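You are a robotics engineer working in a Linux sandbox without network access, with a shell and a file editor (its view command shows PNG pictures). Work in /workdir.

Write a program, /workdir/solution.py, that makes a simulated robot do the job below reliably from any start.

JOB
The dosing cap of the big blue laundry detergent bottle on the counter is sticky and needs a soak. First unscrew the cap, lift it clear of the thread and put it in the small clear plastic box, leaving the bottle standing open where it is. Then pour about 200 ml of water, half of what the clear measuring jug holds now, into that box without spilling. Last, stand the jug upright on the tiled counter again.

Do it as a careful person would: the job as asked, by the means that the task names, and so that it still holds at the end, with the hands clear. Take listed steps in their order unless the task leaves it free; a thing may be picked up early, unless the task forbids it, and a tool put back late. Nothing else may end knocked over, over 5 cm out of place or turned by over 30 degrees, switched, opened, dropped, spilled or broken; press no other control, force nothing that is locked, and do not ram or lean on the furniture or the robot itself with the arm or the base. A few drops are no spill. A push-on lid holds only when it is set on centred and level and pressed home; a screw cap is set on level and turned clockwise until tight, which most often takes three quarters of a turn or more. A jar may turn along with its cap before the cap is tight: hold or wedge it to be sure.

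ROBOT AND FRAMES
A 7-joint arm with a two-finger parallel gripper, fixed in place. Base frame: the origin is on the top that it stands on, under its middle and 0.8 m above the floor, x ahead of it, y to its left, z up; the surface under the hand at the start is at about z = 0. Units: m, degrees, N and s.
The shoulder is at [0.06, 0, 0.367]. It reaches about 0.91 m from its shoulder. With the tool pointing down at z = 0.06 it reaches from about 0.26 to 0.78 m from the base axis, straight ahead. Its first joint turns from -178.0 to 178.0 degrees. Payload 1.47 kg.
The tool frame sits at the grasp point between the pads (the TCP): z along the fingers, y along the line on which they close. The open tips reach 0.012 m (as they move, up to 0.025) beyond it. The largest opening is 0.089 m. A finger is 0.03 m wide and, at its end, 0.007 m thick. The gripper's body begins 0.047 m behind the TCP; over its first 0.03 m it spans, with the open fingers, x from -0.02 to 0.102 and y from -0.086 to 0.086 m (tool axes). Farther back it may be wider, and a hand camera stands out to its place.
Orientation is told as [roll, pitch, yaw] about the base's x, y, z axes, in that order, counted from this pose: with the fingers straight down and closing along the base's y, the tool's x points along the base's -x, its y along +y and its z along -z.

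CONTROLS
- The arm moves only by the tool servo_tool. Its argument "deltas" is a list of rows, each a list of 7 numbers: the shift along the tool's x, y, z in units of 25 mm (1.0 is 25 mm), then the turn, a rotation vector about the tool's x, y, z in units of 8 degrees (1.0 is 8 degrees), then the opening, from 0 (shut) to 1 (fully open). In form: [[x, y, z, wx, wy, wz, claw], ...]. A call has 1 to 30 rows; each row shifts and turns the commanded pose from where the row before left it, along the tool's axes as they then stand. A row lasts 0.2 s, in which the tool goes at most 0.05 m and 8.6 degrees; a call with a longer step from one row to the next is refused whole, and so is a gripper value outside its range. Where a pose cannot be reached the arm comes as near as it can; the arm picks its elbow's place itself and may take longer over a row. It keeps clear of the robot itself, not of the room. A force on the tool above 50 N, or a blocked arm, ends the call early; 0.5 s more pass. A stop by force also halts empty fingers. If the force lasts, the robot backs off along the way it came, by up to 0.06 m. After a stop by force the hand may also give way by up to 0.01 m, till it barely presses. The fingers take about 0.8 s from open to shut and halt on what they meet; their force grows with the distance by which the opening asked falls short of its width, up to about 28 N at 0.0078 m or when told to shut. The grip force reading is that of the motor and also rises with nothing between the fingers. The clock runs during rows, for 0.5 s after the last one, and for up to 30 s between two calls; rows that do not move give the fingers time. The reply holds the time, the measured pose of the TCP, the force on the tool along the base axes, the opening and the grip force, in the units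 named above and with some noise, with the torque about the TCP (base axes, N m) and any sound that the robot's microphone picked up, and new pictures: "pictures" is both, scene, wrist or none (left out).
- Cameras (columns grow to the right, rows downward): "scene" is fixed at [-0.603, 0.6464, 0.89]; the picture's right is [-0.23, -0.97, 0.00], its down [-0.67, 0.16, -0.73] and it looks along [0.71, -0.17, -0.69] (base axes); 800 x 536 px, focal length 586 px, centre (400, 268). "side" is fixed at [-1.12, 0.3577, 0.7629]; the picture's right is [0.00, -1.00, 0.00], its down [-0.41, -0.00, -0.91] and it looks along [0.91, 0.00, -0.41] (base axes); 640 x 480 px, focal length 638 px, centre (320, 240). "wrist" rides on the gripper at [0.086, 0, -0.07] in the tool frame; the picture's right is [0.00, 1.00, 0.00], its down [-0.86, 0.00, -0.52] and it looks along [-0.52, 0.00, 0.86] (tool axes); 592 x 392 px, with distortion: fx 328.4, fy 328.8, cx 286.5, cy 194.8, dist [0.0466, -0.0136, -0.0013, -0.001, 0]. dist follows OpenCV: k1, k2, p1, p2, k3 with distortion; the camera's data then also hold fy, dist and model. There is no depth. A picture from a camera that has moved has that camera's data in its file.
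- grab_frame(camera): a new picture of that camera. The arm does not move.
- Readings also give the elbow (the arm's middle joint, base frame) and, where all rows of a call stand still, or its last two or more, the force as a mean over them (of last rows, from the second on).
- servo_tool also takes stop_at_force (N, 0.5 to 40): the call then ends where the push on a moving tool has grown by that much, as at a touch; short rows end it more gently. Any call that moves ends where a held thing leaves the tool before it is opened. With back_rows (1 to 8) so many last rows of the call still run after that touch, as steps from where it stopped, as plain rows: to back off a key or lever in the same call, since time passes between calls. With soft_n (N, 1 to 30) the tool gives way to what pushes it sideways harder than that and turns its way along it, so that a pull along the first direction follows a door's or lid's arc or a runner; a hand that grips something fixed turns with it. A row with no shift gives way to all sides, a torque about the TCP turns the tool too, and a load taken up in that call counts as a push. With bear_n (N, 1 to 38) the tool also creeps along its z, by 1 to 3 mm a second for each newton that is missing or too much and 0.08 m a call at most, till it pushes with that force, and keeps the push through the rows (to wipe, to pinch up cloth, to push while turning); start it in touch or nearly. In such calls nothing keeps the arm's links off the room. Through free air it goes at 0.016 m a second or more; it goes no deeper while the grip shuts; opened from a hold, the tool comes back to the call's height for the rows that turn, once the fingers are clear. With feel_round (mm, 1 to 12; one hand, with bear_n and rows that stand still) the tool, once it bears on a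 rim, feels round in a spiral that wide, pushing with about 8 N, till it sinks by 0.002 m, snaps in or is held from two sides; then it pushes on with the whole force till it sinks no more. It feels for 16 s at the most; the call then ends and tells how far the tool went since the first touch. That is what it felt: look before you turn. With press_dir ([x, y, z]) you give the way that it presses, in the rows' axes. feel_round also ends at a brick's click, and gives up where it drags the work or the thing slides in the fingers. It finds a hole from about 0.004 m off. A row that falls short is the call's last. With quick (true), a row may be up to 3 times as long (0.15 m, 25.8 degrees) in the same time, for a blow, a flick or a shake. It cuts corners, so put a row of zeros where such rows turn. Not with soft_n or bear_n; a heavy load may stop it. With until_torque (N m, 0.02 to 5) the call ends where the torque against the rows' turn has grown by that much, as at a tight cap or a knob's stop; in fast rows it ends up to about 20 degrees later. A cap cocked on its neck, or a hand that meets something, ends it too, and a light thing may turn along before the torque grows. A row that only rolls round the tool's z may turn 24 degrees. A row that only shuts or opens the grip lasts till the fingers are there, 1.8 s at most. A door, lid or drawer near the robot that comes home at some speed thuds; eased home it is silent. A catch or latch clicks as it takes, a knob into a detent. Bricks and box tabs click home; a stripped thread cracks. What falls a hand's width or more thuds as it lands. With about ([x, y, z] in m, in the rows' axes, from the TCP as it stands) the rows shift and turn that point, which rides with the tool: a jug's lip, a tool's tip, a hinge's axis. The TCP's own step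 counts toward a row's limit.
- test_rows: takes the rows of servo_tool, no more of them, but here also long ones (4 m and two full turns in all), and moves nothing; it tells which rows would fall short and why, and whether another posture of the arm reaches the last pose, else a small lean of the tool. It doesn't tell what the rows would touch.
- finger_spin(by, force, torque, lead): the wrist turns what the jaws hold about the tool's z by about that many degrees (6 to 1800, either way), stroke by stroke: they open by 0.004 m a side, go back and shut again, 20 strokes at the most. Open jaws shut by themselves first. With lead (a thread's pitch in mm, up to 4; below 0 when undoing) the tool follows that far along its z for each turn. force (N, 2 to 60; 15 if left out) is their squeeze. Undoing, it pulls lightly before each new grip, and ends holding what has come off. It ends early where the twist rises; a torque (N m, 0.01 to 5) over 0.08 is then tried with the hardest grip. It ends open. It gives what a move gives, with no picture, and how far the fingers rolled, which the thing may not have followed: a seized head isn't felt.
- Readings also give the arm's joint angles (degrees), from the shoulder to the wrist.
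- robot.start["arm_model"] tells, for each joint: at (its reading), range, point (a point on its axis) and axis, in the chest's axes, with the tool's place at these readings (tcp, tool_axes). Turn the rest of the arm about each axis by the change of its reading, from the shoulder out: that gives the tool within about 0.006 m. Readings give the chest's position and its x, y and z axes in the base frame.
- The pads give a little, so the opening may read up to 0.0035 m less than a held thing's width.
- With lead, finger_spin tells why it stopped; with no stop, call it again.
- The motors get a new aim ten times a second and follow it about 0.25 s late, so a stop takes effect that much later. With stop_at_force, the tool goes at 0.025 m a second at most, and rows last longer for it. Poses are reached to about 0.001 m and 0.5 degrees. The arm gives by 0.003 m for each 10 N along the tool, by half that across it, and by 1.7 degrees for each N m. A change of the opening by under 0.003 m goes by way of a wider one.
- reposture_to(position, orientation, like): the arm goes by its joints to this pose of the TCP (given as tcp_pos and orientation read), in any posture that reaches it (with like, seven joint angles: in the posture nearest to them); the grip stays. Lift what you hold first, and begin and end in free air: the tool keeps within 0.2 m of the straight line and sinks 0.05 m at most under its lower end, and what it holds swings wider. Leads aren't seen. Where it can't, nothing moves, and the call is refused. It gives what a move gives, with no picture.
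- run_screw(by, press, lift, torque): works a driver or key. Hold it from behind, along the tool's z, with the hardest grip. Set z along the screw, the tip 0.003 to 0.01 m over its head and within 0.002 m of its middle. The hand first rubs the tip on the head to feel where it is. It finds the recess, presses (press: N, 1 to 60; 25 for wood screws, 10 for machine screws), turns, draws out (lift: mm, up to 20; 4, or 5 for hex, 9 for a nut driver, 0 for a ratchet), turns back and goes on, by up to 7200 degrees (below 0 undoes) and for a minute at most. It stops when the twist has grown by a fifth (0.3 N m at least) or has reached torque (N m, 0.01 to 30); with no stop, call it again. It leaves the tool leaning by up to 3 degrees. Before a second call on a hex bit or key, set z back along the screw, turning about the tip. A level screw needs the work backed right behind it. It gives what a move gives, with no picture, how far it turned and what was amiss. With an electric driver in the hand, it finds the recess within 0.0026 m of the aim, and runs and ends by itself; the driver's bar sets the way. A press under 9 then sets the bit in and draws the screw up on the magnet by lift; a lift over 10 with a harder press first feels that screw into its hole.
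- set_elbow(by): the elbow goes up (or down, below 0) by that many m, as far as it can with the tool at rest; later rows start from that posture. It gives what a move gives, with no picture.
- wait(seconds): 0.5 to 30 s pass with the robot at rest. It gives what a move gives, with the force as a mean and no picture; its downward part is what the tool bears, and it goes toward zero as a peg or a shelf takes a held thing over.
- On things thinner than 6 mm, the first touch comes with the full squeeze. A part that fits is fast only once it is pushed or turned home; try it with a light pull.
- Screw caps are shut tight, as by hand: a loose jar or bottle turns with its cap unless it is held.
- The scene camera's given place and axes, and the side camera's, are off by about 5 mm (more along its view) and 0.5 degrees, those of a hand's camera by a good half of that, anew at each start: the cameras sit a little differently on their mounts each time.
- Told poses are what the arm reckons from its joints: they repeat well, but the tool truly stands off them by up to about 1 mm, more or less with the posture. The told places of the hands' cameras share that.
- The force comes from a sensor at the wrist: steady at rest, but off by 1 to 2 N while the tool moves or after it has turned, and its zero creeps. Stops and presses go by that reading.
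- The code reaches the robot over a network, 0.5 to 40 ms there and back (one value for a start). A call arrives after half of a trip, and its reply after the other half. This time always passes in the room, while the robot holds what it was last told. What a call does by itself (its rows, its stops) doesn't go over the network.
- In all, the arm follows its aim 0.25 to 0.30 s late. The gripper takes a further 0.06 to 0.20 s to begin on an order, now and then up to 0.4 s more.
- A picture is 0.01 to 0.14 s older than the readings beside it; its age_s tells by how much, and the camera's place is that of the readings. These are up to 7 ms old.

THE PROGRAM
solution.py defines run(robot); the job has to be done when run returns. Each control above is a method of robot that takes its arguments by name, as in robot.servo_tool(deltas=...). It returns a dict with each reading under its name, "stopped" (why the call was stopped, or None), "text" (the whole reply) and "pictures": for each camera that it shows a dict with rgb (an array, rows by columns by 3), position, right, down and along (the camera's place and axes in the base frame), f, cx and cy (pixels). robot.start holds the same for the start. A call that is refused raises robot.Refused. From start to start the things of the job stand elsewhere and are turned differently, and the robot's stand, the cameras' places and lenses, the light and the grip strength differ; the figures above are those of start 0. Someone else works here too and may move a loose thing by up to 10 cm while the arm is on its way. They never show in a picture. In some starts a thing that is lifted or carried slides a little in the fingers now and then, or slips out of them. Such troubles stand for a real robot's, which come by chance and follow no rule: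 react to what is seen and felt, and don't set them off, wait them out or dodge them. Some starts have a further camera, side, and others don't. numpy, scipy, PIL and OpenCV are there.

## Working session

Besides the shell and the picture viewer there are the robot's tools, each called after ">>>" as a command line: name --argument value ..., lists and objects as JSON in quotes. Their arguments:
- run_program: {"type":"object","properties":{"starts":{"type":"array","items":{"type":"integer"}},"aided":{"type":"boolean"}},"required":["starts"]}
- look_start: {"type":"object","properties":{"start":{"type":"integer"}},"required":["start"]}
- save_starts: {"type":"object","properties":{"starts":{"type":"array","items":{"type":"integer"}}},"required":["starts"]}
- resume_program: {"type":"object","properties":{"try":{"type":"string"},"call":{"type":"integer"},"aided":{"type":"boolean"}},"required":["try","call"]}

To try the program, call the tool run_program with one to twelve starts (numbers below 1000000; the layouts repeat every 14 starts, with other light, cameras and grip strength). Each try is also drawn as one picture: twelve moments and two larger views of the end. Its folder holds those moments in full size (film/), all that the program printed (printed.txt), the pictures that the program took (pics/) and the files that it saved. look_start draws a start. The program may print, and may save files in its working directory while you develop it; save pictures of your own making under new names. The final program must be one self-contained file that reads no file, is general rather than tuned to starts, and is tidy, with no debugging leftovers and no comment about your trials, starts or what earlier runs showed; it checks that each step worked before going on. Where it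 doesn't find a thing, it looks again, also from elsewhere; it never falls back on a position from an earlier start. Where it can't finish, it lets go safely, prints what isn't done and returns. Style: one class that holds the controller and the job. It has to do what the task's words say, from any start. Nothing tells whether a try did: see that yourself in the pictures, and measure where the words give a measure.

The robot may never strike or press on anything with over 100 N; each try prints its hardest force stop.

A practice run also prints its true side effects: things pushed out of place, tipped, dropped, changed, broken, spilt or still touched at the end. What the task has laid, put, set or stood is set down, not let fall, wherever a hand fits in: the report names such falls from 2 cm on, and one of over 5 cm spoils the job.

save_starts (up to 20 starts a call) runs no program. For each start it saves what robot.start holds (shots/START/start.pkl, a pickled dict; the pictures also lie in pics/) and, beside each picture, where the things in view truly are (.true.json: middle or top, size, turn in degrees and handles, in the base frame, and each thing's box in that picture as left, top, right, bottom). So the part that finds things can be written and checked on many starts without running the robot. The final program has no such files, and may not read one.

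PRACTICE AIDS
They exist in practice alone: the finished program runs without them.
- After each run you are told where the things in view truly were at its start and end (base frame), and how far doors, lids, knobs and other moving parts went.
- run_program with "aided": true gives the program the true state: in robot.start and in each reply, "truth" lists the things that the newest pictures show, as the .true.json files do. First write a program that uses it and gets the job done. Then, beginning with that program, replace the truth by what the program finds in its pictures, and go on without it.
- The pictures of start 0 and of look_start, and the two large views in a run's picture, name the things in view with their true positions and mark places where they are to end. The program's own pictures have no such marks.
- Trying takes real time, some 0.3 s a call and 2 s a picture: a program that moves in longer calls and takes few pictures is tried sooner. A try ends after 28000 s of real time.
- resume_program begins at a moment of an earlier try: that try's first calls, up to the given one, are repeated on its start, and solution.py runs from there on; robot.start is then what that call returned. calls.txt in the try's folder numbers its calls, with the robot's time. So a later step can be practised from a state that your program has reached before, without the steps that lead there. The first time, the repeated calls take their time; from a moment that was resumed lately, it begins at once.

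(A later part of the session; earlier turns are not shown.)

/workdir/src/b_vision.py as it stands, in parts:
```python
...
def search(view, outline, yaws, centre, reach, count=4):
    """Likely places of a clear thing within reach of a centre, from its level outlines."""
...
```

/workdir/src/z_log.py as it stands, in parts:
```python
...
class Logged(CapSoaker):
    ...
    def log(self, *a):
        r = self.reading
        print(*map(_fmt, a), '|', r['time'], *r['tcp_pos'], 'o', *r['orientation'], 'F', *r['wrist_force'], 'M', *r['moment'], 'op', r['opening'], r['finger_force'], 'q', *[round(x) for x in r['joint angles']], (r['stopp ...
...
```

```bash
cd /workdir && cat src/b_vision.py
```

```text
def edge_map(image, faintest):
    """An image's slopes, scaled so that weak and strong edges both peak near 1."""
    slope = np.dstack([cv2.Scharr(image, -1, *way) for way in ((1, 0), (0, 1))]) / 32
    peak = cv2.dilate(np.linalg.norm(slope, axis=2), np.ones((5, 5)))
    return slope / (peak + faintest)[..., None]


def make_view(picture, mount=(0.0,) * 6):
    """A picture's camera with the maps that the searches use; mount corrects the camera's pose."""
    pose = np.eye(4)
    pose[:3] = np.transpose([picture[key] for key in ("right", "down", "along", "position")])
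    lens = np.array([[picture["f"], 0, picture["cx"] - 0.5],
                     [0, picture.get("fy", picture["f"]), picture["cy"] - 0.5], [0, 0, 1]])
    rgb = cv2.GaussianBlur(np.float32(picture["rgb"]), (0, 0), 0.8) + 6
    light = np.log(rgb.mean(2))
    tint = cv2.GaussianBlur(np.log(rgb) - light[..., None], (0, 0), 1.0)
    plain = (light > np.median(light)) & (np.ptp(tint, axis=2) < np.median(np.ptp(tint, axis=2)))
    tint -= np.median(tint[plain], 0) if plain.any() else 0
    red, green, blue = tint.transpose(2, 0, 1)
    shade, colour = light - np.percentile(light, 90), np.ptp(tint, axis=2)
    edges, teal = edge_map(np.exp(shade), 0.007), (green + blue) / 2 - red
    pale = np.float32((colour < 0.25) & (shade > -1.0))
    bluish = (blue - red > 0.45) & (blue - green > 0.25) & (green - red > 0.08)
    brownish = (red > green) & (green > blue)
    return {"pose": pose @ small_moves([mount])[0], "lens": lens,
            "dist": np.array(picture.get("dist", [0.0] * 5)),
            "edges": edges, "pale edges": edges * cv2.dilate(pale, None)[..., None],
            "teal": teal, "teal edges": edge_map(teal, 0.006),
            "blue": bluish, "murk": (1 - pale) * ~bluish,
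            "vivid": np.float32((colour > 0.3) & ~bluish & ~brownish & (shade > -2))}


def project(view, points):
    """Pixel columns and rows of points; those out of sight land off the picture."""
    local = transform(np.linalg.inv(view["pose"]), points)
    depth = np.maximum(local[..., 2], 1e-4)
    x, y = np.clip(local[..., 0] / depth, -1.4, 1.4), np.clip(local[..., 1] / depth, -1.4, 1.4)
    k1, k2, p1, p2, k3 = view["dist"]
    r2 = x * x + y * y
    gain = 1 + r2 * (k1 + r2 * (k2 + r2 * k3)) + 2 * (p1 * y + p2 * x)
    (fx, _, cx), (_, fy, cy), _ = view["lens"]
    return np.stack([fx * (x * gain + p2 * r2) + cx, fy * (y * gain + p1 * r2) + cy], -1)


def unproject(view, pixels, z):
    """Where the rays of some pixels meet the level z; far off if they don't."""
    flat = cv2.undistortPoints(np.float64(pixels).reshape(-1, 1, 2), view["lens"], view["dist"])
    rays = np.c_[flat[:, 0], np.ones(len(flat))] @ view["pose"][:3, :3].T
    eye = view["pose"][:3, 3]
    return eye[:2] + rays[:, :2] * (z - eye[2]) / np.minimum(rays[:, 2:], -1e-3)


def sample(image, pixels):
    values = cv2.remap(image, np.float32(pixels).reshape(-1, pixels.shape[-2], 2), None,
                       cv2.INTER_LINEAR)
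    return values.reshape(pixels.shape[:-1] + image.shape[2:])


def dashes(*lines, spacing=0.006):
    """An outline: short dashes, each a pair of points, along some polylines."""
    found = []
    for line in map(np.array, lines):
        marks = np.r_[0, np.cumsum(np.linalg.norm(np.diff(line, axis=0), axis=1))]
        steps = np.linspace(0, marks[-1], max(round(marks[-1] / spacing), 1) + 1)
        points = np.transpose([np.interp(steps, marks, column) for column in line.T])
        found.append(np.stack([points[:-1], points[1:]], 1))
    return np.vstack(found)


def loop(half_x, half_y, corner, z):
    """A level rectangle with round corners, as a closed polyline."""
    angles = np.radians(np.r_[2.5:360:5, 2.5])
    rays = np.c_[np.cos(angles), np.sin(angles)]
    return np.c_[np.sign(rays) * (half_x - corner, half_y - corner) + corner * rays, [z] * len(rays)]


def circle(radius, z):
    return loop(radius, radius, radius, z)


def jug_rim():
    """The outer and the inner edge of the jug's rim with its spout."""
    angles = np.arange(-180, 181, 2)
    ring = np.c_[-np.cos(np.radians(angles)), np.sin(np.radians(angles)), 0 * angles]
    spout = np.interp(abs(angles), (0, 3, 10, 15, 20, 25, 32), (12.3, 11.7, 7.5, 4.5, 2.4, 1, 0))
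    return dashes(*[ring * (radius + spout[:, None] / 1000) + (0, 0, JUG_HEIGHT - 0.0005)
                    for radius in (JUG_RIM_RADIUS, JUG_RIM_RADIUS - 0.0024)], spacing=0.003)


def jug_handle():
    top = [(0.062, 0.135), (0.083, 0.135), (0.092, 0.131), (0.096, 0.122)]
    return np.vstack([
        dashes(*[[(x, y, z) for x, z in top] for y in (-0.0108, 0.0108)],
               [(0.099, -0.008, 0.127), (0.099, 0.008, 0.127)], spacing=0.003),
        dashes(*[[(x, y, 0.122), (x - 0.003, y, 0.03)] for x in (0.091, 0.099) for y in (-0.01, 0.01)],
               spacing=0.012)])


def flanks(view, pose, low, high):
    """The two lines that bound a round thing between two (radius, z) as a camera sees it."""
    eye = transform(np.linalg.inv(pose), view["pose"][:3, 3])
    radius = low[0] + (high[0] - low[0]) * (eye[2] - low[1]) / (high[1] - low[1])
    if np.hypot(*eye[:2]) < 1.3 * radius:
        return []
    spread = np.degrees(np.arccos(radius / np.hypot(*eye[:2])))
    return [transform(turn("z", bearing(eye) + side), [(r, 0, z) for r, z in (low, high)])
            for side in (-spread, spread)]


def crossings(view, ends, layer):
    """The picture's slope across and along some dashes."""
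    pixels = project(view, ends)
    along = pixels[..., 1, :] - pixels[..., 0, :]
    along /= np.linalg.norm(along, axis=-1, keepdims=True) + 1e-9
    edge = sample(view[layer], pixels.mean(-2))
    return edge[..., 0] * along[..., 1] - edge[..., 1] * along[..., 0], (edge * along).sum(-1)


def edge_match(view, outline, poses, layer="pale edges"):
    """How well an outline lies on the picture's edges (0 to 1), for each of some poses."""
    points = outline.reshape(-1, 3) @ poses[:, :3, :3].transpose(0, 2, 1) + poses[:, None, :3, 3]
    across, along = crossings(view, points.reshape(len(poses), -1, 2, 3), layer)
    return np.maximum(np.abs(across) - 2 * np.abs(along), 0).mean(1)


def shore_match(view, poses, levels):
    """How well the water's edge fits, for poses of the jug and water levels on its axis."""
    rays, up, foot = circle(1.0, 0.0), poses[:, 2, :3], JUG_FOOT_RADIUS - JUG_WALL
    slope = up @ rays.T
    z = (up[:, 2:] * levels[:, None] - foot * slope) / (up[:, 2:] + JUG_TAPER * slope)
    shore = foot * rays + z[..., None] * (JUG_TAPER * rays + (0, 0, 1))
    shore = shore @ poses[:, :3, :3].transpose(0, 2, 1) + poses[:, None, :3, 3]
    across, along = crossings(view, np.stack([shore[:, :-1], shore[:, 1:]], 2), "teal edges")
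    on_wall = (z[:, 1:] > 2 * JUG_FLOOR) & (z[:, 1:] < 0.8 * JUG_HEIGHT)
    return (np.maximum(across - np.abs(along), 0) * on_wall).mean(1)


def climb(score, start, steps, spans, rounds=4):
    """The best values near a start and their score, by ever finer grids."""
    best, steps = np.array(start, float), np.array(steps, float)
    for _ in range(rounds):
        grid = best + steps * list(itertools.product(*[sorted(range(-n, n + 1), key=abs)
                                                       for n in spans]))
        scores = np.concatenate([score(grid[k:k + 500]) for k in range(0, len(grid), 500)])
        best, steps, spans = grid[np.argmax(scores)], steps / 2, np.minimum(spans, 2)
    return best, scores.max()


def best_of(sightings):
    return max(sightings, key=lambda sighting: sighting[1], default=(None, 0.0))


def evolve(score, middle, spans):
    """The best values within some spans and their score, where they lie on a narrow ridge."""
    dice = np.random.default_rng(0)
    pool = dice.uniform(-1, 1, (4000, len(middle)))
    pool[:1500, :3] *= 0.2
    scores = np.concatenate([score(middle + part * spans) for part in np.split(pool, 8)])
    for keep in np.geomspace(200, 20, 30).astype(int):
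        best = np.argsort(-scores)[:keep]
        a, b, c = pool[dice.choice(best, (3, 400))]
        tries = np.clip(a + dice.uniform(0.05, 0.7, (400, 1)) * (b - c), -1, 1)
        pool, scores = np.vstack([pool[best], tries]), np.r_[scores[best], score(middle + tries * spans)]
    return middle + pool[np.argmax(scores)] * spans, scores.max()


def small_moves(values):
    """Poses from rows of a shift and a rotation vector."""
    values = np.asarray(values)
    poses = np.tile(np.eye(4), (len(values), 1, 1))
    poses[:, :3, :3] = Rotation.from_rotvec(values[:, 3:], degrees=True).as_matrix()
    poses[:, :3, 3] = values[:, :3]
    return poses


def murk(view, spots, z):
    """The share of dark or coloured pixels where a clear thing would stand."""
    patch = np.array([(x, y, z) for x in np.linspace(-0.035, 0.035, 5)
                      for y in np.linspace(-0.035, 0.035, 5)])
    return sample(view["murk"], project(view, spots[:, None] * (1, 1, 0) + patch)).mean(1)


def search(view, outline, yaws, centre, reach, count=4):
    """Likely places of a clear thing within reach of a centre, from its level outlines."""
    cell, ways, rim = 0.004, 12, 30
    size = 2 * int(reach / cell) + 1
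    corner = np.array(centre[:2]) - cell * (size // 2)
    strength = np.linalg.norm(view["pale edges"], axis=2)
    rows, columns = np.nonzero(strength > 0.35)
    if not len(rows):
        return []
    pixels, strength = np.c_[columns, rows], strength[rows, columns]
    onward = pixels + view["pale edges"][rows, columns, ::-1] * (1, -1)
    votes = {}
    for z in np.unique(outline[:, 0, 2]):
        spots = unproject(view, pixels, z)
        way = np.round(bearing(unproject(view, onward, z) - spots) / 180 * ways).astype(int) % ways
        cells = np.round((spots - corner) / cell + rim).astype(int)
        inside = ((cells >= 0) & (cells < size + 2 * rim)).all(1)
        maps = np.zeros((ways, size + 2 * rim, size + 2 * rim), np.float32)
        np.maximum.at(maps, (way[inside], *cells[inside].T), strength[inside])
        maps = np.maximum(maps, 0.6 * np.maximum(np.roll(maps, 1, 0), np.roll(maps, -1, 0)))
        votes[z] = [np.maximum(m, 0.7 * cv2.dilate(m, None)) for m in maps]
        votes[z] = np.array(votes[z]) - cv2.blur(np.mean(votes[z], 0), (7, 7))
    scores = np.zeros((len(yaws), size, size), np.float32)
    for score, yaw in zip(scores, yaws):
        for (a, b), z in zip(transform(turn("z", yaw), outline), outline[:, 0, 2]):
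            i, j = np.round((a + b)[:2] / 2 / cell + rim).astype(int)
            score += votes[z][round(bearing(b - a) / 180 * ways) % ways][i:i + size, j:j + size]
    spots = np.dstack([corner + cell * np.indices((size, size)).transpose(1, 2, 0),
                       np.full((size, size), np.mean(list(votes)))])
    murky = cv2.blur(sample(view["murk"], project(view, spots)), (19, 19))
    best, places = scores.max(0) * (1 - murky), []
    for _ in range(count):
        i, j = np.unravel_index(np.argmax(best), best.shape)
        places.append(np.array([*(corner + cell * np.array([i, j])), yaws[scores[:, i, j].argmax()]]))
        best[max(i - 5, 0):i + 6, max(j - 5, 0):j + 6] = -np.inf
    return places


def find_box(view, centre, reach):
    """Places of the clear box with how well each fits."""
    outline = dashes(loop(0.0555, 0.083, 0.022, BOX_RIM), loop(0.0445, 0.068, 0.014, BOX_FLOOR))

    def fit(places):
        return edge_match(view, outline, standing(places)) * (1 - murk(view, places, 0.02))

    return [climb(fit, place, (0.001, 0.001, 1.2), (4, 4, 3), 3)
            for place in search(view, outline, np.arange(0, 180, 6), centre, reach)]


def find_jug(view, centre, reach, ml):
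    """Places of the upright jug with how well each fits."""
    level = water_level(ml)
    rounds = [circle(JUG_FOOT_RADIUS, 0.002), circle(jug_radius(level) - JUG_WALL, level)]
    body = dashes(circle(JUG_RIM_RADIUS - 0.0005, JUG_HEIGHT), *rounds)

    def fit(outline):
        return lambda places: edge_match(view, outline, standing(places))

    found = []
    for place in search(view, body, [0], centre, reach):
        sides = flanks(view, standing(place), (JUG_FOOT_RADIUS, 0), (JUG_RIM_RADIUS, JUG_HEIGHT))
        outline = np.vstack([body, dashes(*sides)]) if sides else body
        place, score = climb(fit(outline), place, (0.001, 0.001, 0), (6, 6, 0), 3)
        turned = np.vstack([jug_rim(), jug_handle()])
        found.append((climb(fit(turned), place, (0.0007, 0.0007, 1.5), (1, 1, 120), 2)[0], score))
    return found


def find_mount(view, tool):
    """How the hand's camera sits off its told pose, from the outline of the open fingers."""
    outline = transform(np.linalg.inv(view["pose"]) @ tool,
                        dashes(FINGER_OUTLINE, FINGER_OUTLINE * (1, -1, 1), spacing=0.0015))

    def fit(moves):
        return edge_match(view, outline, view["pose"] @ small_moves(-moves), "edges")

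    rough, _ = climb(fit, np.zeros(6), (0.0006, 0.0006, 0.0014, 0, 0, 0), (12, 12, 7, 0, 0, 0), 1)
    return climb(fit, rough, (0.0003, 0.0003, 0.0006, 0, 0, 0.25), (2, 2, 2, 0, 0, 3), 3)


def largest_blob(mask):
    labels, _ = ndimage.label(cv2.morphologyEx(np.uint8(mask), cv2.MORPH_CLOSE, np.ones((5, 5))))
    largest = 1 + np.argmax(np.bincount(labels.ravel(), minlength=2)[1:])
    return np.uint8(ndimage.binary_fill_holes(labels == largest))


def silhouette(view, parts, pose):
    """The pixels that some convex parts cover."""
    mask = np.zeros(view["blue"].shape, np.uint8)
    for part in parts:
        corners = np.int32(16 * project(view, transform(pose, part)))
        cv2.fillConvexPoly(mask, cv2.convexHull(corners), 1, shift=4)
    return mask


def bottle_parts():
    lower = np.vstack([loop(0.082, 0.045, 0.035, 0), loop(0.081, 0.044, 0.035, 0.12)])
    upper = np.vstack([loop(0.081, 0.044, 0.035, 0.12), loop(0.079, 0.043, 0.035, 0.17),
                       loop(0.068, 0.039, 0.033, 0.205), circle(0.03, 0.24)])
    upper[:, 0] = np.minimum(upper[:, 0], 0.027)
    handle = [(x, y, z) for y in (-0.009, 0.009)
              for x, z in ((0.02, 0.12), (0.075, 0.12), (0.073, 0.2), (0.06, 0.22), (0.02, 0.23))]
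    cap = np.vstack([circle(CAP_RADIUS, 0.24), circle(CAP_RADIUS, CAP_TOP)])
    return [lower[1::3], upper[1::3], handle, cap[1::3]]


def overlap(view, blob, parts):
    """A score for places of a shape: how well it covers a blob, of which a part may be hidden."""
    area = cv2.countNonZero(blob)

    def fit(places):
        masks = (silhouette(view, parts, pose) for pose in standing(places))
        return [cv2.countNonZero(mask & blob) / (0.6 * area + 0.4 * cv2.countNonZero(mask | blob))
                for mask in masks]

    return fit


def find_bottle(view, guess=None):
    """The place of the blue bottle with how well it fits, in a list of one or none."""
    blob = largest_blob(view["blue"])
    if blob.sum() < 600:
        return []
    fit = overlap(view, blob, bottle_parts())
    if guess is None or fit([guess])[0] < 0.8:
        middle = unproject(view, np.mean(np.nonzero(blob), 1)[::-1], 0.17)[0]
        guess = climb(fit, (*middle, 0), (0.02, 0.02, 40), (4, 4, 4), 3)[0]
    place, score = best_of([climb(fit, guess + (0, 0, flip), (0.004, 0.004, 8), (2, 2, 3), 3)
                            for flip in (0, 180)])
    sides = flanks(view, standing(place), (CAP_RADIUS, CAP_TOP - CAP_HEIGHT), CAP_EDGE)
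    outline = dashes(circle(*CAP_EDGE), *sides, spacing=0.003)
    place, _ = climb(lambda tries: edge_match(view, outline, standing(tries), "edges"),
                     place, (0.0006, 0.0006, 0), (12, 12, 0), 3)
    return [(place, score)]


def find_loose_cap(view, bottle):
    """The place of the cap, standing or lying off its bottle, in a list of one or none."""
    hidden = cv2.dilate(silhouette(view, bottle_parts(), standing(bottle)), np.ones((25, 25)))
    blob = largest_blob(ndimage.binary_opening(view["blue"] & (hidden == 0), np.ones((9, 9))))
    if blob.sum() < 150:
        return []
    upright = np.vstack([circle(CAP_RADIUS, 0.003), circle(CAP_EDGE[0], CAP_HEIGHT + 0.003)])[::2]
    lying = transform(shift(-0.023, 0, CAP_RADIUS) @ turn("y", 90), upright)
    middle = unproject(view, np.mean(np.nonzero(blob), 1)[::-1], 0.026)[0]
    return [best_of([climb(overlap(view, blob, [shape]), (*middle, 0), (0.003, 0.003, 20),
                           (2, 2, turns), 3) for shape, turns in ((upright, 0), (lying, 4))])]


def in_mouth(view, jug, points):
    """Which points of the jug are seen through its mouth."""
    mouth = cv2.erode(silhouette(view, [jug_rim()[:, 0]], jug), np.ones((15, 15)))
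    return sample(mouth, project(view, transform(jug, points))) > 0


def find_held_jug(view, tool, hold):
    """The hold on the jug as it is now, and how well that fits."""
    hold = np.r_[hold[:3], 0, 0, np.copysign(90, hold[5])]
    spans = np.array([12, 0.014, 9, 0.0025, 2, 2, 0.027])
    jug = tool @ np.linalg.inv(pinch_poses(hold))
    foot = dashes(circle(JUG_FOOT_RADIUS, 0.002), spacing=0.003)
    foot = foot[~in_mouth(view, jug, foot[:, 0])]  # Under water it isn't where it seems to be.
    sides = flanks(view, jug, (JUG_FOOT_RADIUS, 0), (JUG_RIM_RADIUS, JUG_HEIGHT))
    outline = np.vstack([jug_rim(), foot] + [dashes(side) for side in sides])
    seen = sample(np.ones_like(view["teal"]), project(view, transform(jug, outline[:, 0]))) > 0

    def fit(tries):
        poses = tool @ np.linalg.inv(pinch_poses(tries[:, :6]))
        return (edge_match(view, outline[seen], poses) + 0.3 * shore_match(view, poses, tries[:, 6])
                - 0.03 * np.abs((tries[:, :3] - hold[:3]) / spans[:3]).sum(1))

    best, score = evolve(fit, np.r_[hold, 0.033], spans)
    return best[:6], score


def find_water(view, place):
    """The ml in the standing jug, from the teal edge of its water, and how distinct that is."""
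    level = water_level(POUR_ML)
    rays = circle(1.0, 0.0)
    rays = rays[in_mouth(view, standing(place), circle(jug_radius(level), level))]
    if len(rays) < 30:
        return 0.0, 0.0

    def fit(centres):
        radii = jug_radius(centres[:, 2, None, None]) - JUG_WALL
        inner, outer = (sample(view["teal"], project(view, centres[:, None] + (radii + d) * rays))
                        for d in (-0.001, 0.001))
        return (inner - outer).mean(1)

    surface, score = evolve(fit, (*place[:2], 0.04), (0.004, 0.004, 0.028))
    return water_below(surface[2]), score
```

```bash
cd /workdir && cat src/z_log.py src/z_fake.py dev/lg.py dev/ed.py; ls; ls runs 2>/dev/null | tail -40
```

```text
import pickle, time
def _fmt(x):
    if isinstance(x, dict): return 'view'
    if isinstance(x, (float, np.floating)): return f'{x:.3f}'
    if isinstance(x, np.ndarray): return 'T' + _fmt(tuple(x[:3, 3])) if x.shape == (4, 4) else _fmt(tuple(x))
    if isinstance(x, (list, tuple)): return '(' + ' '.join(map(_fmt, x if len(x) < 8 and not (len(x) > 1 and getattr(x[1], 'shape', 0) == (4, 4)) else x[-1:])) + ')'
    return str(x)
class Logged(CapSoaker):
    n = 0
    def log(self, *a):
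        r = self.reading
        print(*map(_fmt, a), '|', r['time'], *r['tcp_pos'], 'o', *r['orientation'], 'F', *r['wrist_force'], 'M', *r['moment'], 'op', r['opening'], r['finger_force'], 'q', *[round(x) for x in r['joint angles']], (r['stopped'] or '')[:70], file=self.file, flush=True)
    def look(self, camera='wrist'):
        grab = self.robot.grab_frame; got = {}
        class R:
            def grab_frame(s, camera): got.update(grab(camera=camera)); return got
        robot, self.robot = self.robot, R()
        v = CapSoaker.look(self, camera); self.robot = robot; self.n += 1
        pickle.dump(dict(pic=got['pictures'][camera], tool=self.tool, held=self.held, places=dict(self.places), water=self.water, mount=np.median(self.mounts, 0) if camera == 'wrist' and self.mounts else np.zeros(6), truth=got.get('truth')), open(f'{self.n:02d}_{camera}.pkl', 'wb'))
        self.log('look', self.n, camera)
        return v
    def measure_hold(self):
        real = find_held_jug
        def f(v, tool, hold):
            found, score = real(v, tool, hold)
            self.log('PINCH', score, tuple(found * (1, 1000, 1, 1000, 1, 1)), 'tilt', np.degrees(np.arccos((tool @ np.linalg.inv(pinch_poses(found)))[2, 2])))
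            pickle.dump((pinch_poses(hold), pinch_poses(found)), open(f'{self.n:02d}.pinch', 'wb'))
            return found, score
        globals()['find_held_jug'] = f
        try: return CapSoaker.measure_hold(self)
        finally: globals()['find_held_jug'] = real
def _wrap(name):
    def f(self, *a, **k):
        r = getattr(CapSoaker, name)(self, *a, **k); self.log(name, *a, *k.items(), '->', r); return r
    setattr(Logged, name, f)
for _n in 'sightings still_there follow grip load reposture twist plan_stroke plan_pour bottle_turn read_jug box_in_place cap_in_box locate'.split(): _wrap(_n)
def run(robot):
    a = Logged(robot); a.file = open('log.txt', 'w')
    fw = find_water
    def w(*x): r = fw(*x); a.log('WATER', r); return r
    globals()['find_water'] = w
    a.run()

# pretend that the cap slips out
class Fake(Logged):
    calls = 0
    def follow(self, poses, *a, **k):
        if self.held == 'cap':
            self.calls += 1
            if self.calls == self.when[0]:
                end = blend(self.aim, poses[-1], self.when[1])
                Logged.follow(self, [end])
                self.robot.servo_tool(deltas=[[0, 0, 0, 0, 0, 0, .8]]); self.note(self.robot.servo_tool(deltas=[[0, 0, 0, 0, 0, 0, 0]]))
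                self.log('DROP'); print('drop at', self.reading['tcp_pos'])
                return False
        return Logged.follow(self, poses, *a, **k)
    def go_by_joints(self, leg):
        if self.held == 'cap' and self.calls < self.when[0]: return self.move(list(self.forward(leg)[0]))
        return Logged.go_by_joints(self, leg)
    carries = 0
    def carry(self, poses, *a):
        self.carries += 1
        if self.carries == self.fail_at:
            print('fault at carry', self.carries); raise RuntimeError('made-up fault')
        return Logged.carry(self, poses, *a)
def run(robot):
    rng = np.random.default_rng(int(robot.start['pictures']['scene']['rgb'].sum()))
    a = Fake(robot); a.file = open('log.txt', 'w'); a.when = [(2, .6), (3, .9), (2, .5), (2, .8), (3, .5)][rng.integers(5)]
    a.fail_at = rng.integers(2, 10); a.run()
import sys,re
skip=sys.argv[2].split(',') if len(sys.argv)>2 else []
for l in open(f'/workdir/runs/{sys.argv[1]}/log.txt'):
    a,b=l.rstrip().split(' | ',1); w=a.split()[0]
    if w in skip: continue
    a=re.sub(r'(?<=\d)\.000','',a); a=re.sub(r'(?<!\d)0\.','.',a).replace(' view','').replace(' -> None','')
    if w=='sightings':
        m=re.findall(r'\(\(([^()]*)\) ([^()]*)\)',a); m.sort(key=lambda x:-float(x[1] or 0)); print('   see',a.split()[1],*[f'({p}) {s}' for p,s in m[:2]]); continue
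    if w in('look','still_there','locate','bottle_turn','WATER','read_jug','PINCH','plan_stroke','plan_pour','cap_in_box','box_in_place'): print('  ',a); continue
    b=re.sub(r'(?<!\d)0\.','.',b)
    if w in('grip','load'): print(a,'|',b.split()[0],re.search(r'F .* q',b).group(0)[:-2]); continue
    print(a,'|',re.sub(r' M .* q',' q',b) if w!='twist' else b)
def sub(f,a,b):
    f='/workdir/src/'+f; s=open(f).read(); assert s.count(a)==1,(f,a,s.count(a)); open(f,'w').write(s.replace(a,b))
def between(f,a,b,new):
    f='/workdir/src/'+f; s=open(f).read(); i=s.index(a); j=s.index(b,i) if b else len(s); open(f,'w').write(s[:i]+new+s[j:])
build.sh
dev
pics
runs
shots
solution.py
src
start0
021_start12
021_start13
021_start4
021_start7
021_start8
021_start9
022_start210
022_start211
022_start212
022_start213
022_start214
022_start215
022_start216
022_start217
022_start220
022_start221
022_start222
022_start223
023_start0
023_start1
023_start11
023_start12
023_start3
023_start5
023_start6
023_start7
024_start0
024_start1
024_start11
024_start12
024_start13
024_start4
024_start7
024_start9
025_start10
025_start12
025_start2
025_start3
025_start5
025_start8
```

```bash
cd /workdir && python dev/lg.py 025_start2 twist,look,sightings | sed -n '/plan_pour/,$p' | cut -c1-220 | head -90; cat runs/025_start2/printed.txt; tail -80 runs/025_start2/calls.txt | cut -c1-160 | head -60
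```

```text
   plan_pour (view) -> ((92 .113 25 0 0 -90) (T(.228 .579 .110)) 180)
grip .034 -> .034 | 184.8 F .5 .6 -1.0 M -.05 .09 .02 op .0339 .0
follow (T(.143 .466 .194)) .040 8 -> True | 187.8 .1435 .4656 .1943 o -4.6 25.0 -.6 F 2.5 2.6 -4.6 q 78 20 -9 114 28 62 -127
   still_there jug -> True
follow (T(.136 .466 .181)) .015 8 -> True | 190.3 .1364 .4657 .1816 o -4.6 25.0 -1.2 F 2.5 2.7 -4.6 q 79 21 -8 115 29 60 -127
follow (T(.109 .462 .122)) (stop_at_force 4) -> True | 193.4 .1093 .4611 .1227 o -4.6 25.0 -1.1 F .1 .0 -.2 q 79 26 -4 119 33 51 -129
load -> .090 | 194.6 F .1 .0 -.1 M -.01 .01 .0 op .0339 .0
grip 0 -> .007 | 195.7 F .0 .0 .0 M .27 -.04 .0 op .0066 28.0
follow (T(.109 .462 .147)) .005 8 -> True | 197.9 .109 .4614 .1477 o -4.7 24.9 -1.3 F -.1 -.1 -5.7 q 79 23 -4 119 31 54 -127
load -> 5.750 | 199.0 F .1 .0 -5.8 M .31 .02 -.01 op .0066 28.1
follow (T(.109 .462 .232)) .006 8 -> True | 202.9 .1092 .4613 .2327 o -4.4 25.0 -1.3 F .0 .0 -5.9 q 80 14 -7 117 27 64 -121
follow (T(.225 .524 .232)) .020 5 -> True | 211.8 .2251 .5221 .2324 o -4.3 25.1 -179.6 F -2.6 -3.2 .3 q 123 22 -46 118 -13 38 88
   PINCH .220 (92.108 119.556 32.621 1.407 -1.995 -88.196) tilt 7.756
   PINCH .157 (93.370 117.954 11.386 .608 .213 -89.305) tilt 13.694
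   PINCH .199 (89.334 129.420 32.225 1.375 -1.999 -88.684) tilt 7.359
   PINCH .257 (88.932 119.799 38.375 .411 .522 -90.769) tilt 13.131
   PINCH .113 (91.152 123.035 -.431 .544 -.357 -91.996) tilt 25.665
   still_there box -> True
   box_in_place -> True
follow (T(.229 .524 .185)) .010 3 -> True | 221.9 .232 .5258 .194 o -2.4 -3.3 176.0 F -.7 -5.4 13.2 q 95 27 -27 108 21 48 60
   PINCH .250 (90.589 120.664 38.986 .411 .358 -88) tilt 42.404
   PINCH .193 (89.975 129.652 30.178 1.132 -1.976 -88.096) tilt 33.525
   PINCH .198 (89.826 135.189 36.991 .606 .343 -88.139) tilt 40.404
   PINCH .228 (89.297 126.265 51.106 .433 .498 -88.362) tilt 54.467
   PINCH .146 (88.419 129.887 13.058 .680 .018 -88.001) tilt 16.548
follow (T(.236 .524 .175)) .010 1.500 -> False | 229.1 .2429 .5271 .1907 o -5.5 -10.4 179.3 F .9 -5.9 21.1 q 88 28 -23 106 29 51 49
follow (T(.109 .462 .162)) .020 3 -> False | 235.7 .2254 .4998 .2174 o -4.2 23.9 -153.7 F -2.4 -3.2 -.2 q 117 14 -43 132 -17 20 64
follow (T(.225 .500 .112)) (stop_at_force 4) -> False | 237.3 .2255 .4991 .2015 o -3.9 23.8 -153.5 F -.1 -.1 -4.9 q 116 16 -42 132 -16 18 64 stopped in row 1: the force on the tool changed by as much as was aske
grip .029 -> .028 | 238.5 F .7 -.6 1.3 M -.09 -.02 -.01 op .0281 .6
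follow (T(.202 .482 .265)) .020 -> True | 240.2 .2026 .4823 .2651 o -3.9 23.8 -153.5 F .2 .1 .0 q 123 2 -46 133 -29 31 73
follow (T(.203 .482 .400)) .040 8 -> True | 242.1 .2021 .4822 .3997 o -3.8 24.0 -153.4 F .1 .1 -.1 q 126 -12 -42 120 -31 55 70
grip .089 -> .089 | 243.5 F -.1 .2 .0 M -.02 .0 -.02 op .0889 .1
reposture (81.063 -23.080 0 130.073 4.262 63.813 -24.160) | 246.1 .1077 .3958 .4004 o .1 10.0 -76.1 F 1.0 1.3 -1.8 q 79 -23 2 130 5 64 -25
follow (T(.108 .395 .280)) .040 8 -> True | 247.9 .1079 .3956 .28 o .0 9.8 -76.7 F 1.0 1.3 -1.6 q 78 -16 3 145 7 43 -26
   locate jug .280 ->
follow (T(.216 .441 .240)) .040 8 -> True | 250.9 .2158 .4398 .2397 o .1 20.0 -109.7 F .3 .5 -1.0 q 67 -4 3 144 0 19 0
   still_there jug -> True
   read_jug -> 385.471
follow (T(.216 .440 .400)) .040 8 -> True | 253.9 .216 .4391 .3992 o .1 20.0 -109.7 F .4 .9 -1.0 q 69 -17 1 129 0 48 0
reposture (64.288 13.261 0 85.294 -.002 61.433 0) | 255.5 .3313 .5625 .46 o -.2 20.1 -115.6 F .5 .5 -.6 q 64 13 0 86 0 61 0
follow (T(.331 .563 .460)) .040 8 -> True | 256.6 .3306 .5631 .4601 o .3 20.0 -115.5 F .2 .4 -.7 q 65 13 0 85 0 62 0
   locate box ->
   plan_pour (view) -> ((72 .113 25 0 0 -90) (T(.236 .577 .110)) 180)
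grip .034 -> .034 | 261.6 F .4 .5 -.6 M -.06 .06 .0 op .0339 .0
reposture (76.669 -20.558 0 132.100 -22.925 52.730 67.281) | 263.7 .2176 .412 .4004 o -4.6 25.0 -160.2 F -.2 .0 .2 q 76 -21 0 132 -23 52 67
follow (T(.218 .412 .194)) .040 8 -> True | 265.8 .2176 .4126 .1942 o -4.2 24.8 -160.1 F .1 .0 .3 q 66 1 5 146 -51 21 96
   still_there jug -> True
follow (T(.222 .415 .181)) .015 8 -> True | 268.4 .2222 .4146 .1805 o -4.2 24.8 -160.6 F .1 .3 .3 q 66 4 4 145 -55 20 100
follow (T(.246 .429 .122)) (stop_at_force 4) -> True | 271.5 .246 .4277 .1213 o -4.2 24.8 -160.5 F .1 .0 .2 q 70 18 -4 138 -72 14 114
load -> -.080 | 272.6 F -.1 .0 .1 M .0 .0 .0 op .0339 .0
grip 0 -> .007 | 274.0 F .4 .2 1.1 M -.19 -.13 -.02 op .0066 28.1
follow (T(.246 .429 .147)) .005 8 -> True | 276.1 .2462 .4274 .1469 o -4.2 25.0 -160.6 F .1 .1 -5.5 q 68 13 -2 140 -64 16 107
load -> 5.710 | 277.2 F .0 .2 -5.6 M -.3 -.12 -.01 op .0066 28.2
follow (T(.246 .429 .232)) .006 8 -> True | 281.2 .2464 .4288 .2317 o -4.2 25.0 -160.5 F .0 .2 -5.7 q 66 -1 3 142 -40 25 84
follow (T(.215 .526 .232)) .020 5 -> True | 283.8 .2152 .5257 .2312 o -4.2 25.0 160.6 F .0 .1 -5.0 q 76 22 8 107 -34 58 121
   PINCH .506 (72.589 112.879 24.794 -1.562 -.599 -91.972) tilt .593
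   still_there box -> True
   box_in_place -> True
follow (T(.246 .429 .162)) .020 3 -> True | 289.3 .2464 .428 .1607 o -4.3 24.9 -160.9 F .1 .0 -5.4 q 64 10 2 140 -61 18 103
follow (T(.246 .429 .113)) (stop_at_force 4) -> False | 291.9 .2463 .4281 .1216 o -4.3 24.9 -160.9 F .0 -.2 -5.4 q 66 18 -1 137 -73 15 115 stopped in row 2: the force on the tool changed by as much as was aske
grip .032 -> .032 | 293.0 F .1 -.1 -.1 M .01 .01 .01 op .0316 .0
follow (T(.220 .414 .185)) .020 -> True | 294.8 .2203 .4133 .185 o -4.3 24.9 -160.8 F -.1 -.1 -.2 q 65 3 5 145 -54 21 99
follow (T(.220 .413 .400)) .040 8 -> True | 296.9 .2201 .4141 .3998 o -4.3 24.9 -160.9 F .1 -.2 -.1 q 72 -20 4 132 -21 52 67
grip .089 -> .089 | 298.3 F .0 -.1 -.1 M .02 -.01 .01 op .0889 .0
follow (T(.216 .441 .280)) .040 8 -> True | 300.7 .2164 .4416 .2797 o .2 19.8 -109.5 F .4 .3 -1.0 q 82 -8 -12 141 -4 27 3
   locate jug .280 ->
follow (T(.214 .438 .240)) .040 8 -> True | 303.0 .2152 .4392 .2392 o .2 19.8 -109.6 F .5 .5 -1.1 q 82 -4 -12 144 -3 19 2
   still_there jug -> True
   read_jug -> 392.859
follow (T(.215 .439 .400)) .040 8 -> True | 306.6 .2149 .4395 .4 o .2 19.9 -109.5 F .3 .4 -1.2 q 83 -18 -11 129 -5 48 4
reposture (63.581 14.365 0 83.812 -.002 61.809 0) | 308.2 .3401 .564 .46 o .2 19.9 -116.3 F .1 .1 -.9 q 63 14 1 84 0 62 0
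follow (T(.340 .564 .460)) .040 8 -> True | 309.4 .3395 .5633 .4598 o -.2 20.2 -116.4 F .3 .3 -.8 q 63 14 1 84 0 61 0
   locate box ->
   plan_pour (view) -> ((72 .113 25 0 0 -90) (T(.236 .578 .110)) 180)
grip .034 -> .034 | 314.2 F .2 .3 -1.1 M .01 .0 -.01 op .0343 .0
reposture (75.916 -21.348 0 133.014 -22.062 51.547 64.073) | 316.3 .219 .4102 .4 o -4.4 24.8 -157.7 F .3 .0 .1 q 77 -21 -1 133 -22 52 64
follow (T(.219 .411 .194)) .040 8 -> True | 318.4 .2206 .4116 .1952 o -4.5 25.0 -157.8 F -.2 .0 -.3 q 66 0 4 147 -51 19 93
   still_there jug -> True
follow (T(.223 .413 .181)) .015 8 -> True | 320.9 .2247 .4136 .1809 o -4.4 24.9 -158.6 F -.1 -.1 .0 q 66 4 3 145 -56 18 98
follow (T(.247 .427 .122)) (stop_at_force 4) -> True | 324.0 .2479 .4277 .1219 o -4.4 24.9 -158.6 F .1 -.1 .2 q 70 18 -5 138 -74 12 114
load -> -.140 | 325.1 F .1 -.1 .1 M .01 .02 .01 op .0343 .1
grip 0 -> .007 | 326.3 F .0 .3 1.2 M -.18 -.06 .01 op .007 27.6
follow (T(.247 .427 .147)) .005 8 -> True | 328.4 .2482 .4277 .1471 o -4.3 25.1 -158.6 F .1 .1 -5.7 q 68 13 -3 140 -66 15 106
load -> 5.680 | 329.5 F .0 .1 -5.7 M -.28 -.12 .0 op .007 27.9
follow (T(.247 .427 .232)) .006 8 -> True | 333.5 .2481 .428 .2318 o -4.3 25.1 -158.6 F .3 .0 -5.7 q 66 -1 3 142 -40 24 81
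follow (T(.215 .527 .232)) .020 5 -> True | 336.3 .2162 .5281 .2319 o -4.3 25.1 160.3 F .3 -.1 -5.1 q 76 22 7 106 -34 58 121
   PINCH .472 (70.526 114.017 24.270 -1.637 -.482 -91.954) tilt 1.094
   still_there box -> True
   box_in_place -> True
follow (T(.225 .530 .191)) .010 3 -> True | 341.5 .2267 .5302 .1913 o 11.8 -14.7 158.3 F -.6 -.1 -5.9 q 54 35 17 92 5 66 86
drop at [0.2605, 0.6021, 0.3733]
Looking again: a move ended early (out of reach).
Looking again: a move ended early (out of reach).
fault at carry 9
Looking again: made-up fault.
Done: the cap soaks in about 196 ml and the jug stands again.
130 246.1 s reposture_to
131 247.9 s servo_tool
132 247.9 s grab_frame
133 250.9 s servo_tool
134 250.9 s grab_frame
135 253.9 s servo_tool
136 255.5 s reposture_to
137 256.6 s servo_tool
138 256.6 s grab_frame
139 257.1 s grab_frame
140 261.6 s servo_tool
141 263.7 s reposture_to
142 265.8 s servo_tool
143 265.8 s grab_frame
144 268.4 s servo_tool
145 271.5 s servo_tool
146 272.6 s wait
147 274.0 s servo_tool
148 276.1 s servo_tool
149 277.2 s wait
150 281.2 s servo_tool
151 283.8 s servo_tool
152 283.8 s grab_frame
153 284.6 s grab_frame
154 289.3 s servo_tool
155 291.9 s servo_tool
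156 293.0 s servo_tool
157 294.8 s servo_tool
158 296.9 s servo_tool
159 298.3 s servo_tool
160 300.7 s servo_tool
161 300.7 s grab_frame
162 303.0 s servo_tool
163 303.0 s grab_frame
164 306.6 s servo_tool
165 308.2 s reposture_to
166 309.4 s servo_tool
167 309.4 s grab_frame
168 309.9 s grab_frame
169 314.2 s servo_tool
170 316.3 s reposture_to
171 318.4 s servo_tool
172 318.4 s grab_frame
173 320.9 s servo_tool
174 324.0 s servo_tool
175 325.1 s wait
176 326.3 s servo_tool
177 328.4 s servo_tool
178 329.5 s wait
179 333.5 s servo_tool
180 336.3 s servo_tool
181 336.3 s grab_frame
182 337.2 s grab_frame
183 341.5 s servo_tool
184 341.5 s grab_frame
185 344.7 s servo_tool
186 345.8 s wait
187 352.5 s servo_tool
188 353.5 s servo_tool
189 357.0 s wait
```

```bash
cd /workdir && cat > dev/op_stats.py <<'E'
import glob,re
for f in sorted(glob.glob('/workdir/runs/0[12]*/log.txt')):
    holds=[];cur=None;planned=False
    for l in open(f):
        if ' | ' not in l: continue
        a,b=l.split(' | ',1)
        m=re.search(r' op (\S+) (\S+)',b)
        if not m: continue
        op=float(m.group(1))
        if a.startswith('grip'):
            if cur: holds.append(cur)
            cur=dict(op=[op],sc=[]) if a.startswith('grip 0 ') and .002<op<.012 else None
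        elif cur:
            if a.startswith(('follow','load')): cur['op'].append(op)
            if a.startswith('look'): cur['sc'].append(0)
            if a.startswith('PINCH'): cur['sc'][-1]=max(cur['sc'][-1],float(a.split()[1]))
    for h in holds:
        if len(h['op'])>3: print(f.split('/')[3], 'first %.1f min %.1f max %.1f'%(h['op'][0]*1e3,min(h['op'])*1e3,max(h['op'])*1e3),[s for s in h['sc'] if s])
E
python dev/op_stats.py | tail -75
```

```text
018_start12 first 6.0 min 6.0 max 6.5 [0.333, 0.344, 0.385, 0.425, 0.369]
019_start0 first 7.2 min 6.4 max 7.2 [0.369, 0.311, 0.373, 0.384, 0.369]
019_start10 first 7.3 min 7.3 max 7.7 [0.391, 0.293, 0.353, 0.387, 0.357]
019_start2 first 7.0 min 6.2 max 7.0 [0.334, 0.303, 0.355, 0.362, 0.351]
019_start5 first 6.0 min 6.0 max 6.0 [0.346, 0.362, 0.306, 0.314, 0.339]
020_start1 first 7.3 min 6.7 max 7.3 [0.382, 0.335, 0.374, 0.388, 0.388]
020_start13 first 6.0 min 6.0 max 6.0 [0.348, 0.407, 0.444, 0.427, 0.446]
020_start3 first 7.1 min 6.0 max 7.1 [0.312, 0.221, 0.256, 0.319, 0.333, 0.291]
020_start4 first 6.0 min 6.0 max 6.0 []
020_start6 first 7.2 min 7.2 max 7.2 [0.325, 0.352, 0.258, 0.359]
020_start6 first 7.2 min 7.2 max 7.2 [0.324, 0.281, 0.307, 0.346, 0.297]
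021_start12 first 5.6 min 5.6 max 5.6 [0.442, 0.403, 0.416, 0.421, 0.43, 0.392]
021_start13 first 5.6 min 5.3 max 5.6 [0.463, 0.573, 0.456, 0.459, 0.57, 0.504]
021_start4 first 6.4 min 6.4 max 6.4 [0.477, 0.502, 0.444, 0.453, 0.461, 0.466]
021_start7 first 7.2 min 6.8 max 7.2 [0.562, 0.583, 0.483, 0.504, 0.581, 0.631]
021_start8 first 7.2 min 7.2 max 7.2 [0.499, 0.532, 0.445, 0.428, 0.524, 0.559]
021_start9 first 7.2 min 7.2 max 7.2 [0.53, 0.53, 0.509, 0.487, 0.517, 0.524]
022_start210 first 7.2 min 7.2 max 7.2 [0.519, 0.558, 0.47, 0.445, 0.532, 0.608]
022_start211 first 7.2 min 6.8 max 7.2 [0.464, 0.445, 0.405, 0.405, 0.462, 0.491]
022_start212 first 7.1 min 7.1 max 7.1 [0.473, 0.482, 0.431, 0.43, 0.509, 0.49]
022_start213 first 7.2 min 5.6 max 7.2 [0.495, 0.252, 0.241, 0.248, 0.255, 0.249]
022_start213 first 6.8 min 6.4 max 6.8 [0.452, 0.488, 0.437, 0.427, 0.475, 0.543]
022_start214 first 6.0 min 6.0 max 6.5 [0.508, 0.51, 0.464, 0.439, 0.492, 0.475]
022_start215 first 6.0 min 5.6 max 6.0 [0.473, 0.407, 0.362, 0.313, 0.38, 0.489]
022_start216 first 7.3 min 6.9 max 7.3 [0.522, 0.526, 0.467, 0.472, 0.531, 0.568]
022_start217 first 7.2 min 7.2 max 7.6 [0.588, 0.564, 0.516, 0.5, 0.568, 0.641]
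022_start220 first 7.2 min 7.2 max 7.2 [0.485, 0.486, 0.461, 0.446, 0.436, 0.489, 0.499]
022_start221 first 7.6 min 7.6 max 7.6 [0.582, 0.495, 0.377, 0.368, 0.481, 0.57]
022_start222 first 5.8 min 5.8 max 5.8 [0.416, 0.398, 0.409, 0.404, 0.405, 0.386]
022_start223 first 5.7 min 5.7 max 5.7 [0.484, 0.541, 0.445, 0.414, 0.558, 0.456]
023_start1 first 6.7 min 5.9 max 6.7 [0.476, 0.471, 0.424, 0.426, 0.485, 0.482]
023_start11 first 7.3 min 6.8 max 7.3 [0.498, 0.54]
023_start11 first 7.7 min 6.8 max 7.7 [0.54, 0.494, 0.407, 0.397, 0.501, 0.542]
023_start12 first 5.6 min 5.6 max 5.6 [0.463, 0.353]
023_start12 first 5.6 min 5.6 max 5.6 [0.431, 0.415, 0.396, 0.452, 0.428, 0.39]
023_start5 first 6.0 min 5.5 max 6.0 [0.387, 0.469]
023_start5 first 6.0 min 5.5 max 6.0 [0.428, 0.404, 0.312, 0.317, 0.359, 0.452]
023_start6 first 7.2 min 7.2 max 7.2 [0.518, 0.547]
023_start6 first 7.2 min 7.2 max 7.2 [0.519, 0.457, 0.399, 0.394, 0.465, 0.548]
023_start6 first 7.2 min 7.2 max 7.2 [0.498, 0.46, 0.397, 0.371, 0.38, 0.459, 0.541]
024_start1 first 7.3 min 6.7 max 7.3 [0.495, 0.494, 0.438, 0.41, 0.505, 0.542]
024_start11 first 7.3 min 6.8 max 7.3 [0.543, 0.509, 0.402, 0.374, 0.493, 0.53]
024_start13 first 5.6 min 5.3 max 5.6 [0.477, 0.505, 0.414, 0.393, 0.455, 0.465]
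024_start4 first 6.4 min 6.4 max 6.4 [0.487, 0.523, 0.442, 0.462, 0.479, 0.475]
024_start9 first 6.4 min 6.0 max 6.4 [0.474, 0.521, 0.48, 0.441, 0.491, 0.538]
025_start10 first 7.7 min 7.7 max 7.7 []
025_start10 first 7.3 min 7.3 max 7.3 [0.57, 0.542, 0.414, 0.408, 0.495, 0.549]
025_start2 first 6.6 min 3.5 max 6.6 [0.257, 0.25]
025_start2 first 6.6 min 6.6 max 7.0 [0.506]
025_start2 first 7.0 min 6.6 max 7.0 [0.472, 0.491, 0.452, 0.431, 0.491, 0.519]
025_start5 first 6.0 min 5.5 max 6.0 [0.438, 0.402, 0.289, 0.275]
025_start8 first 7.2 min 7.2 max 7.6 [0.484, 0.463, 0.44, 0.441]
```

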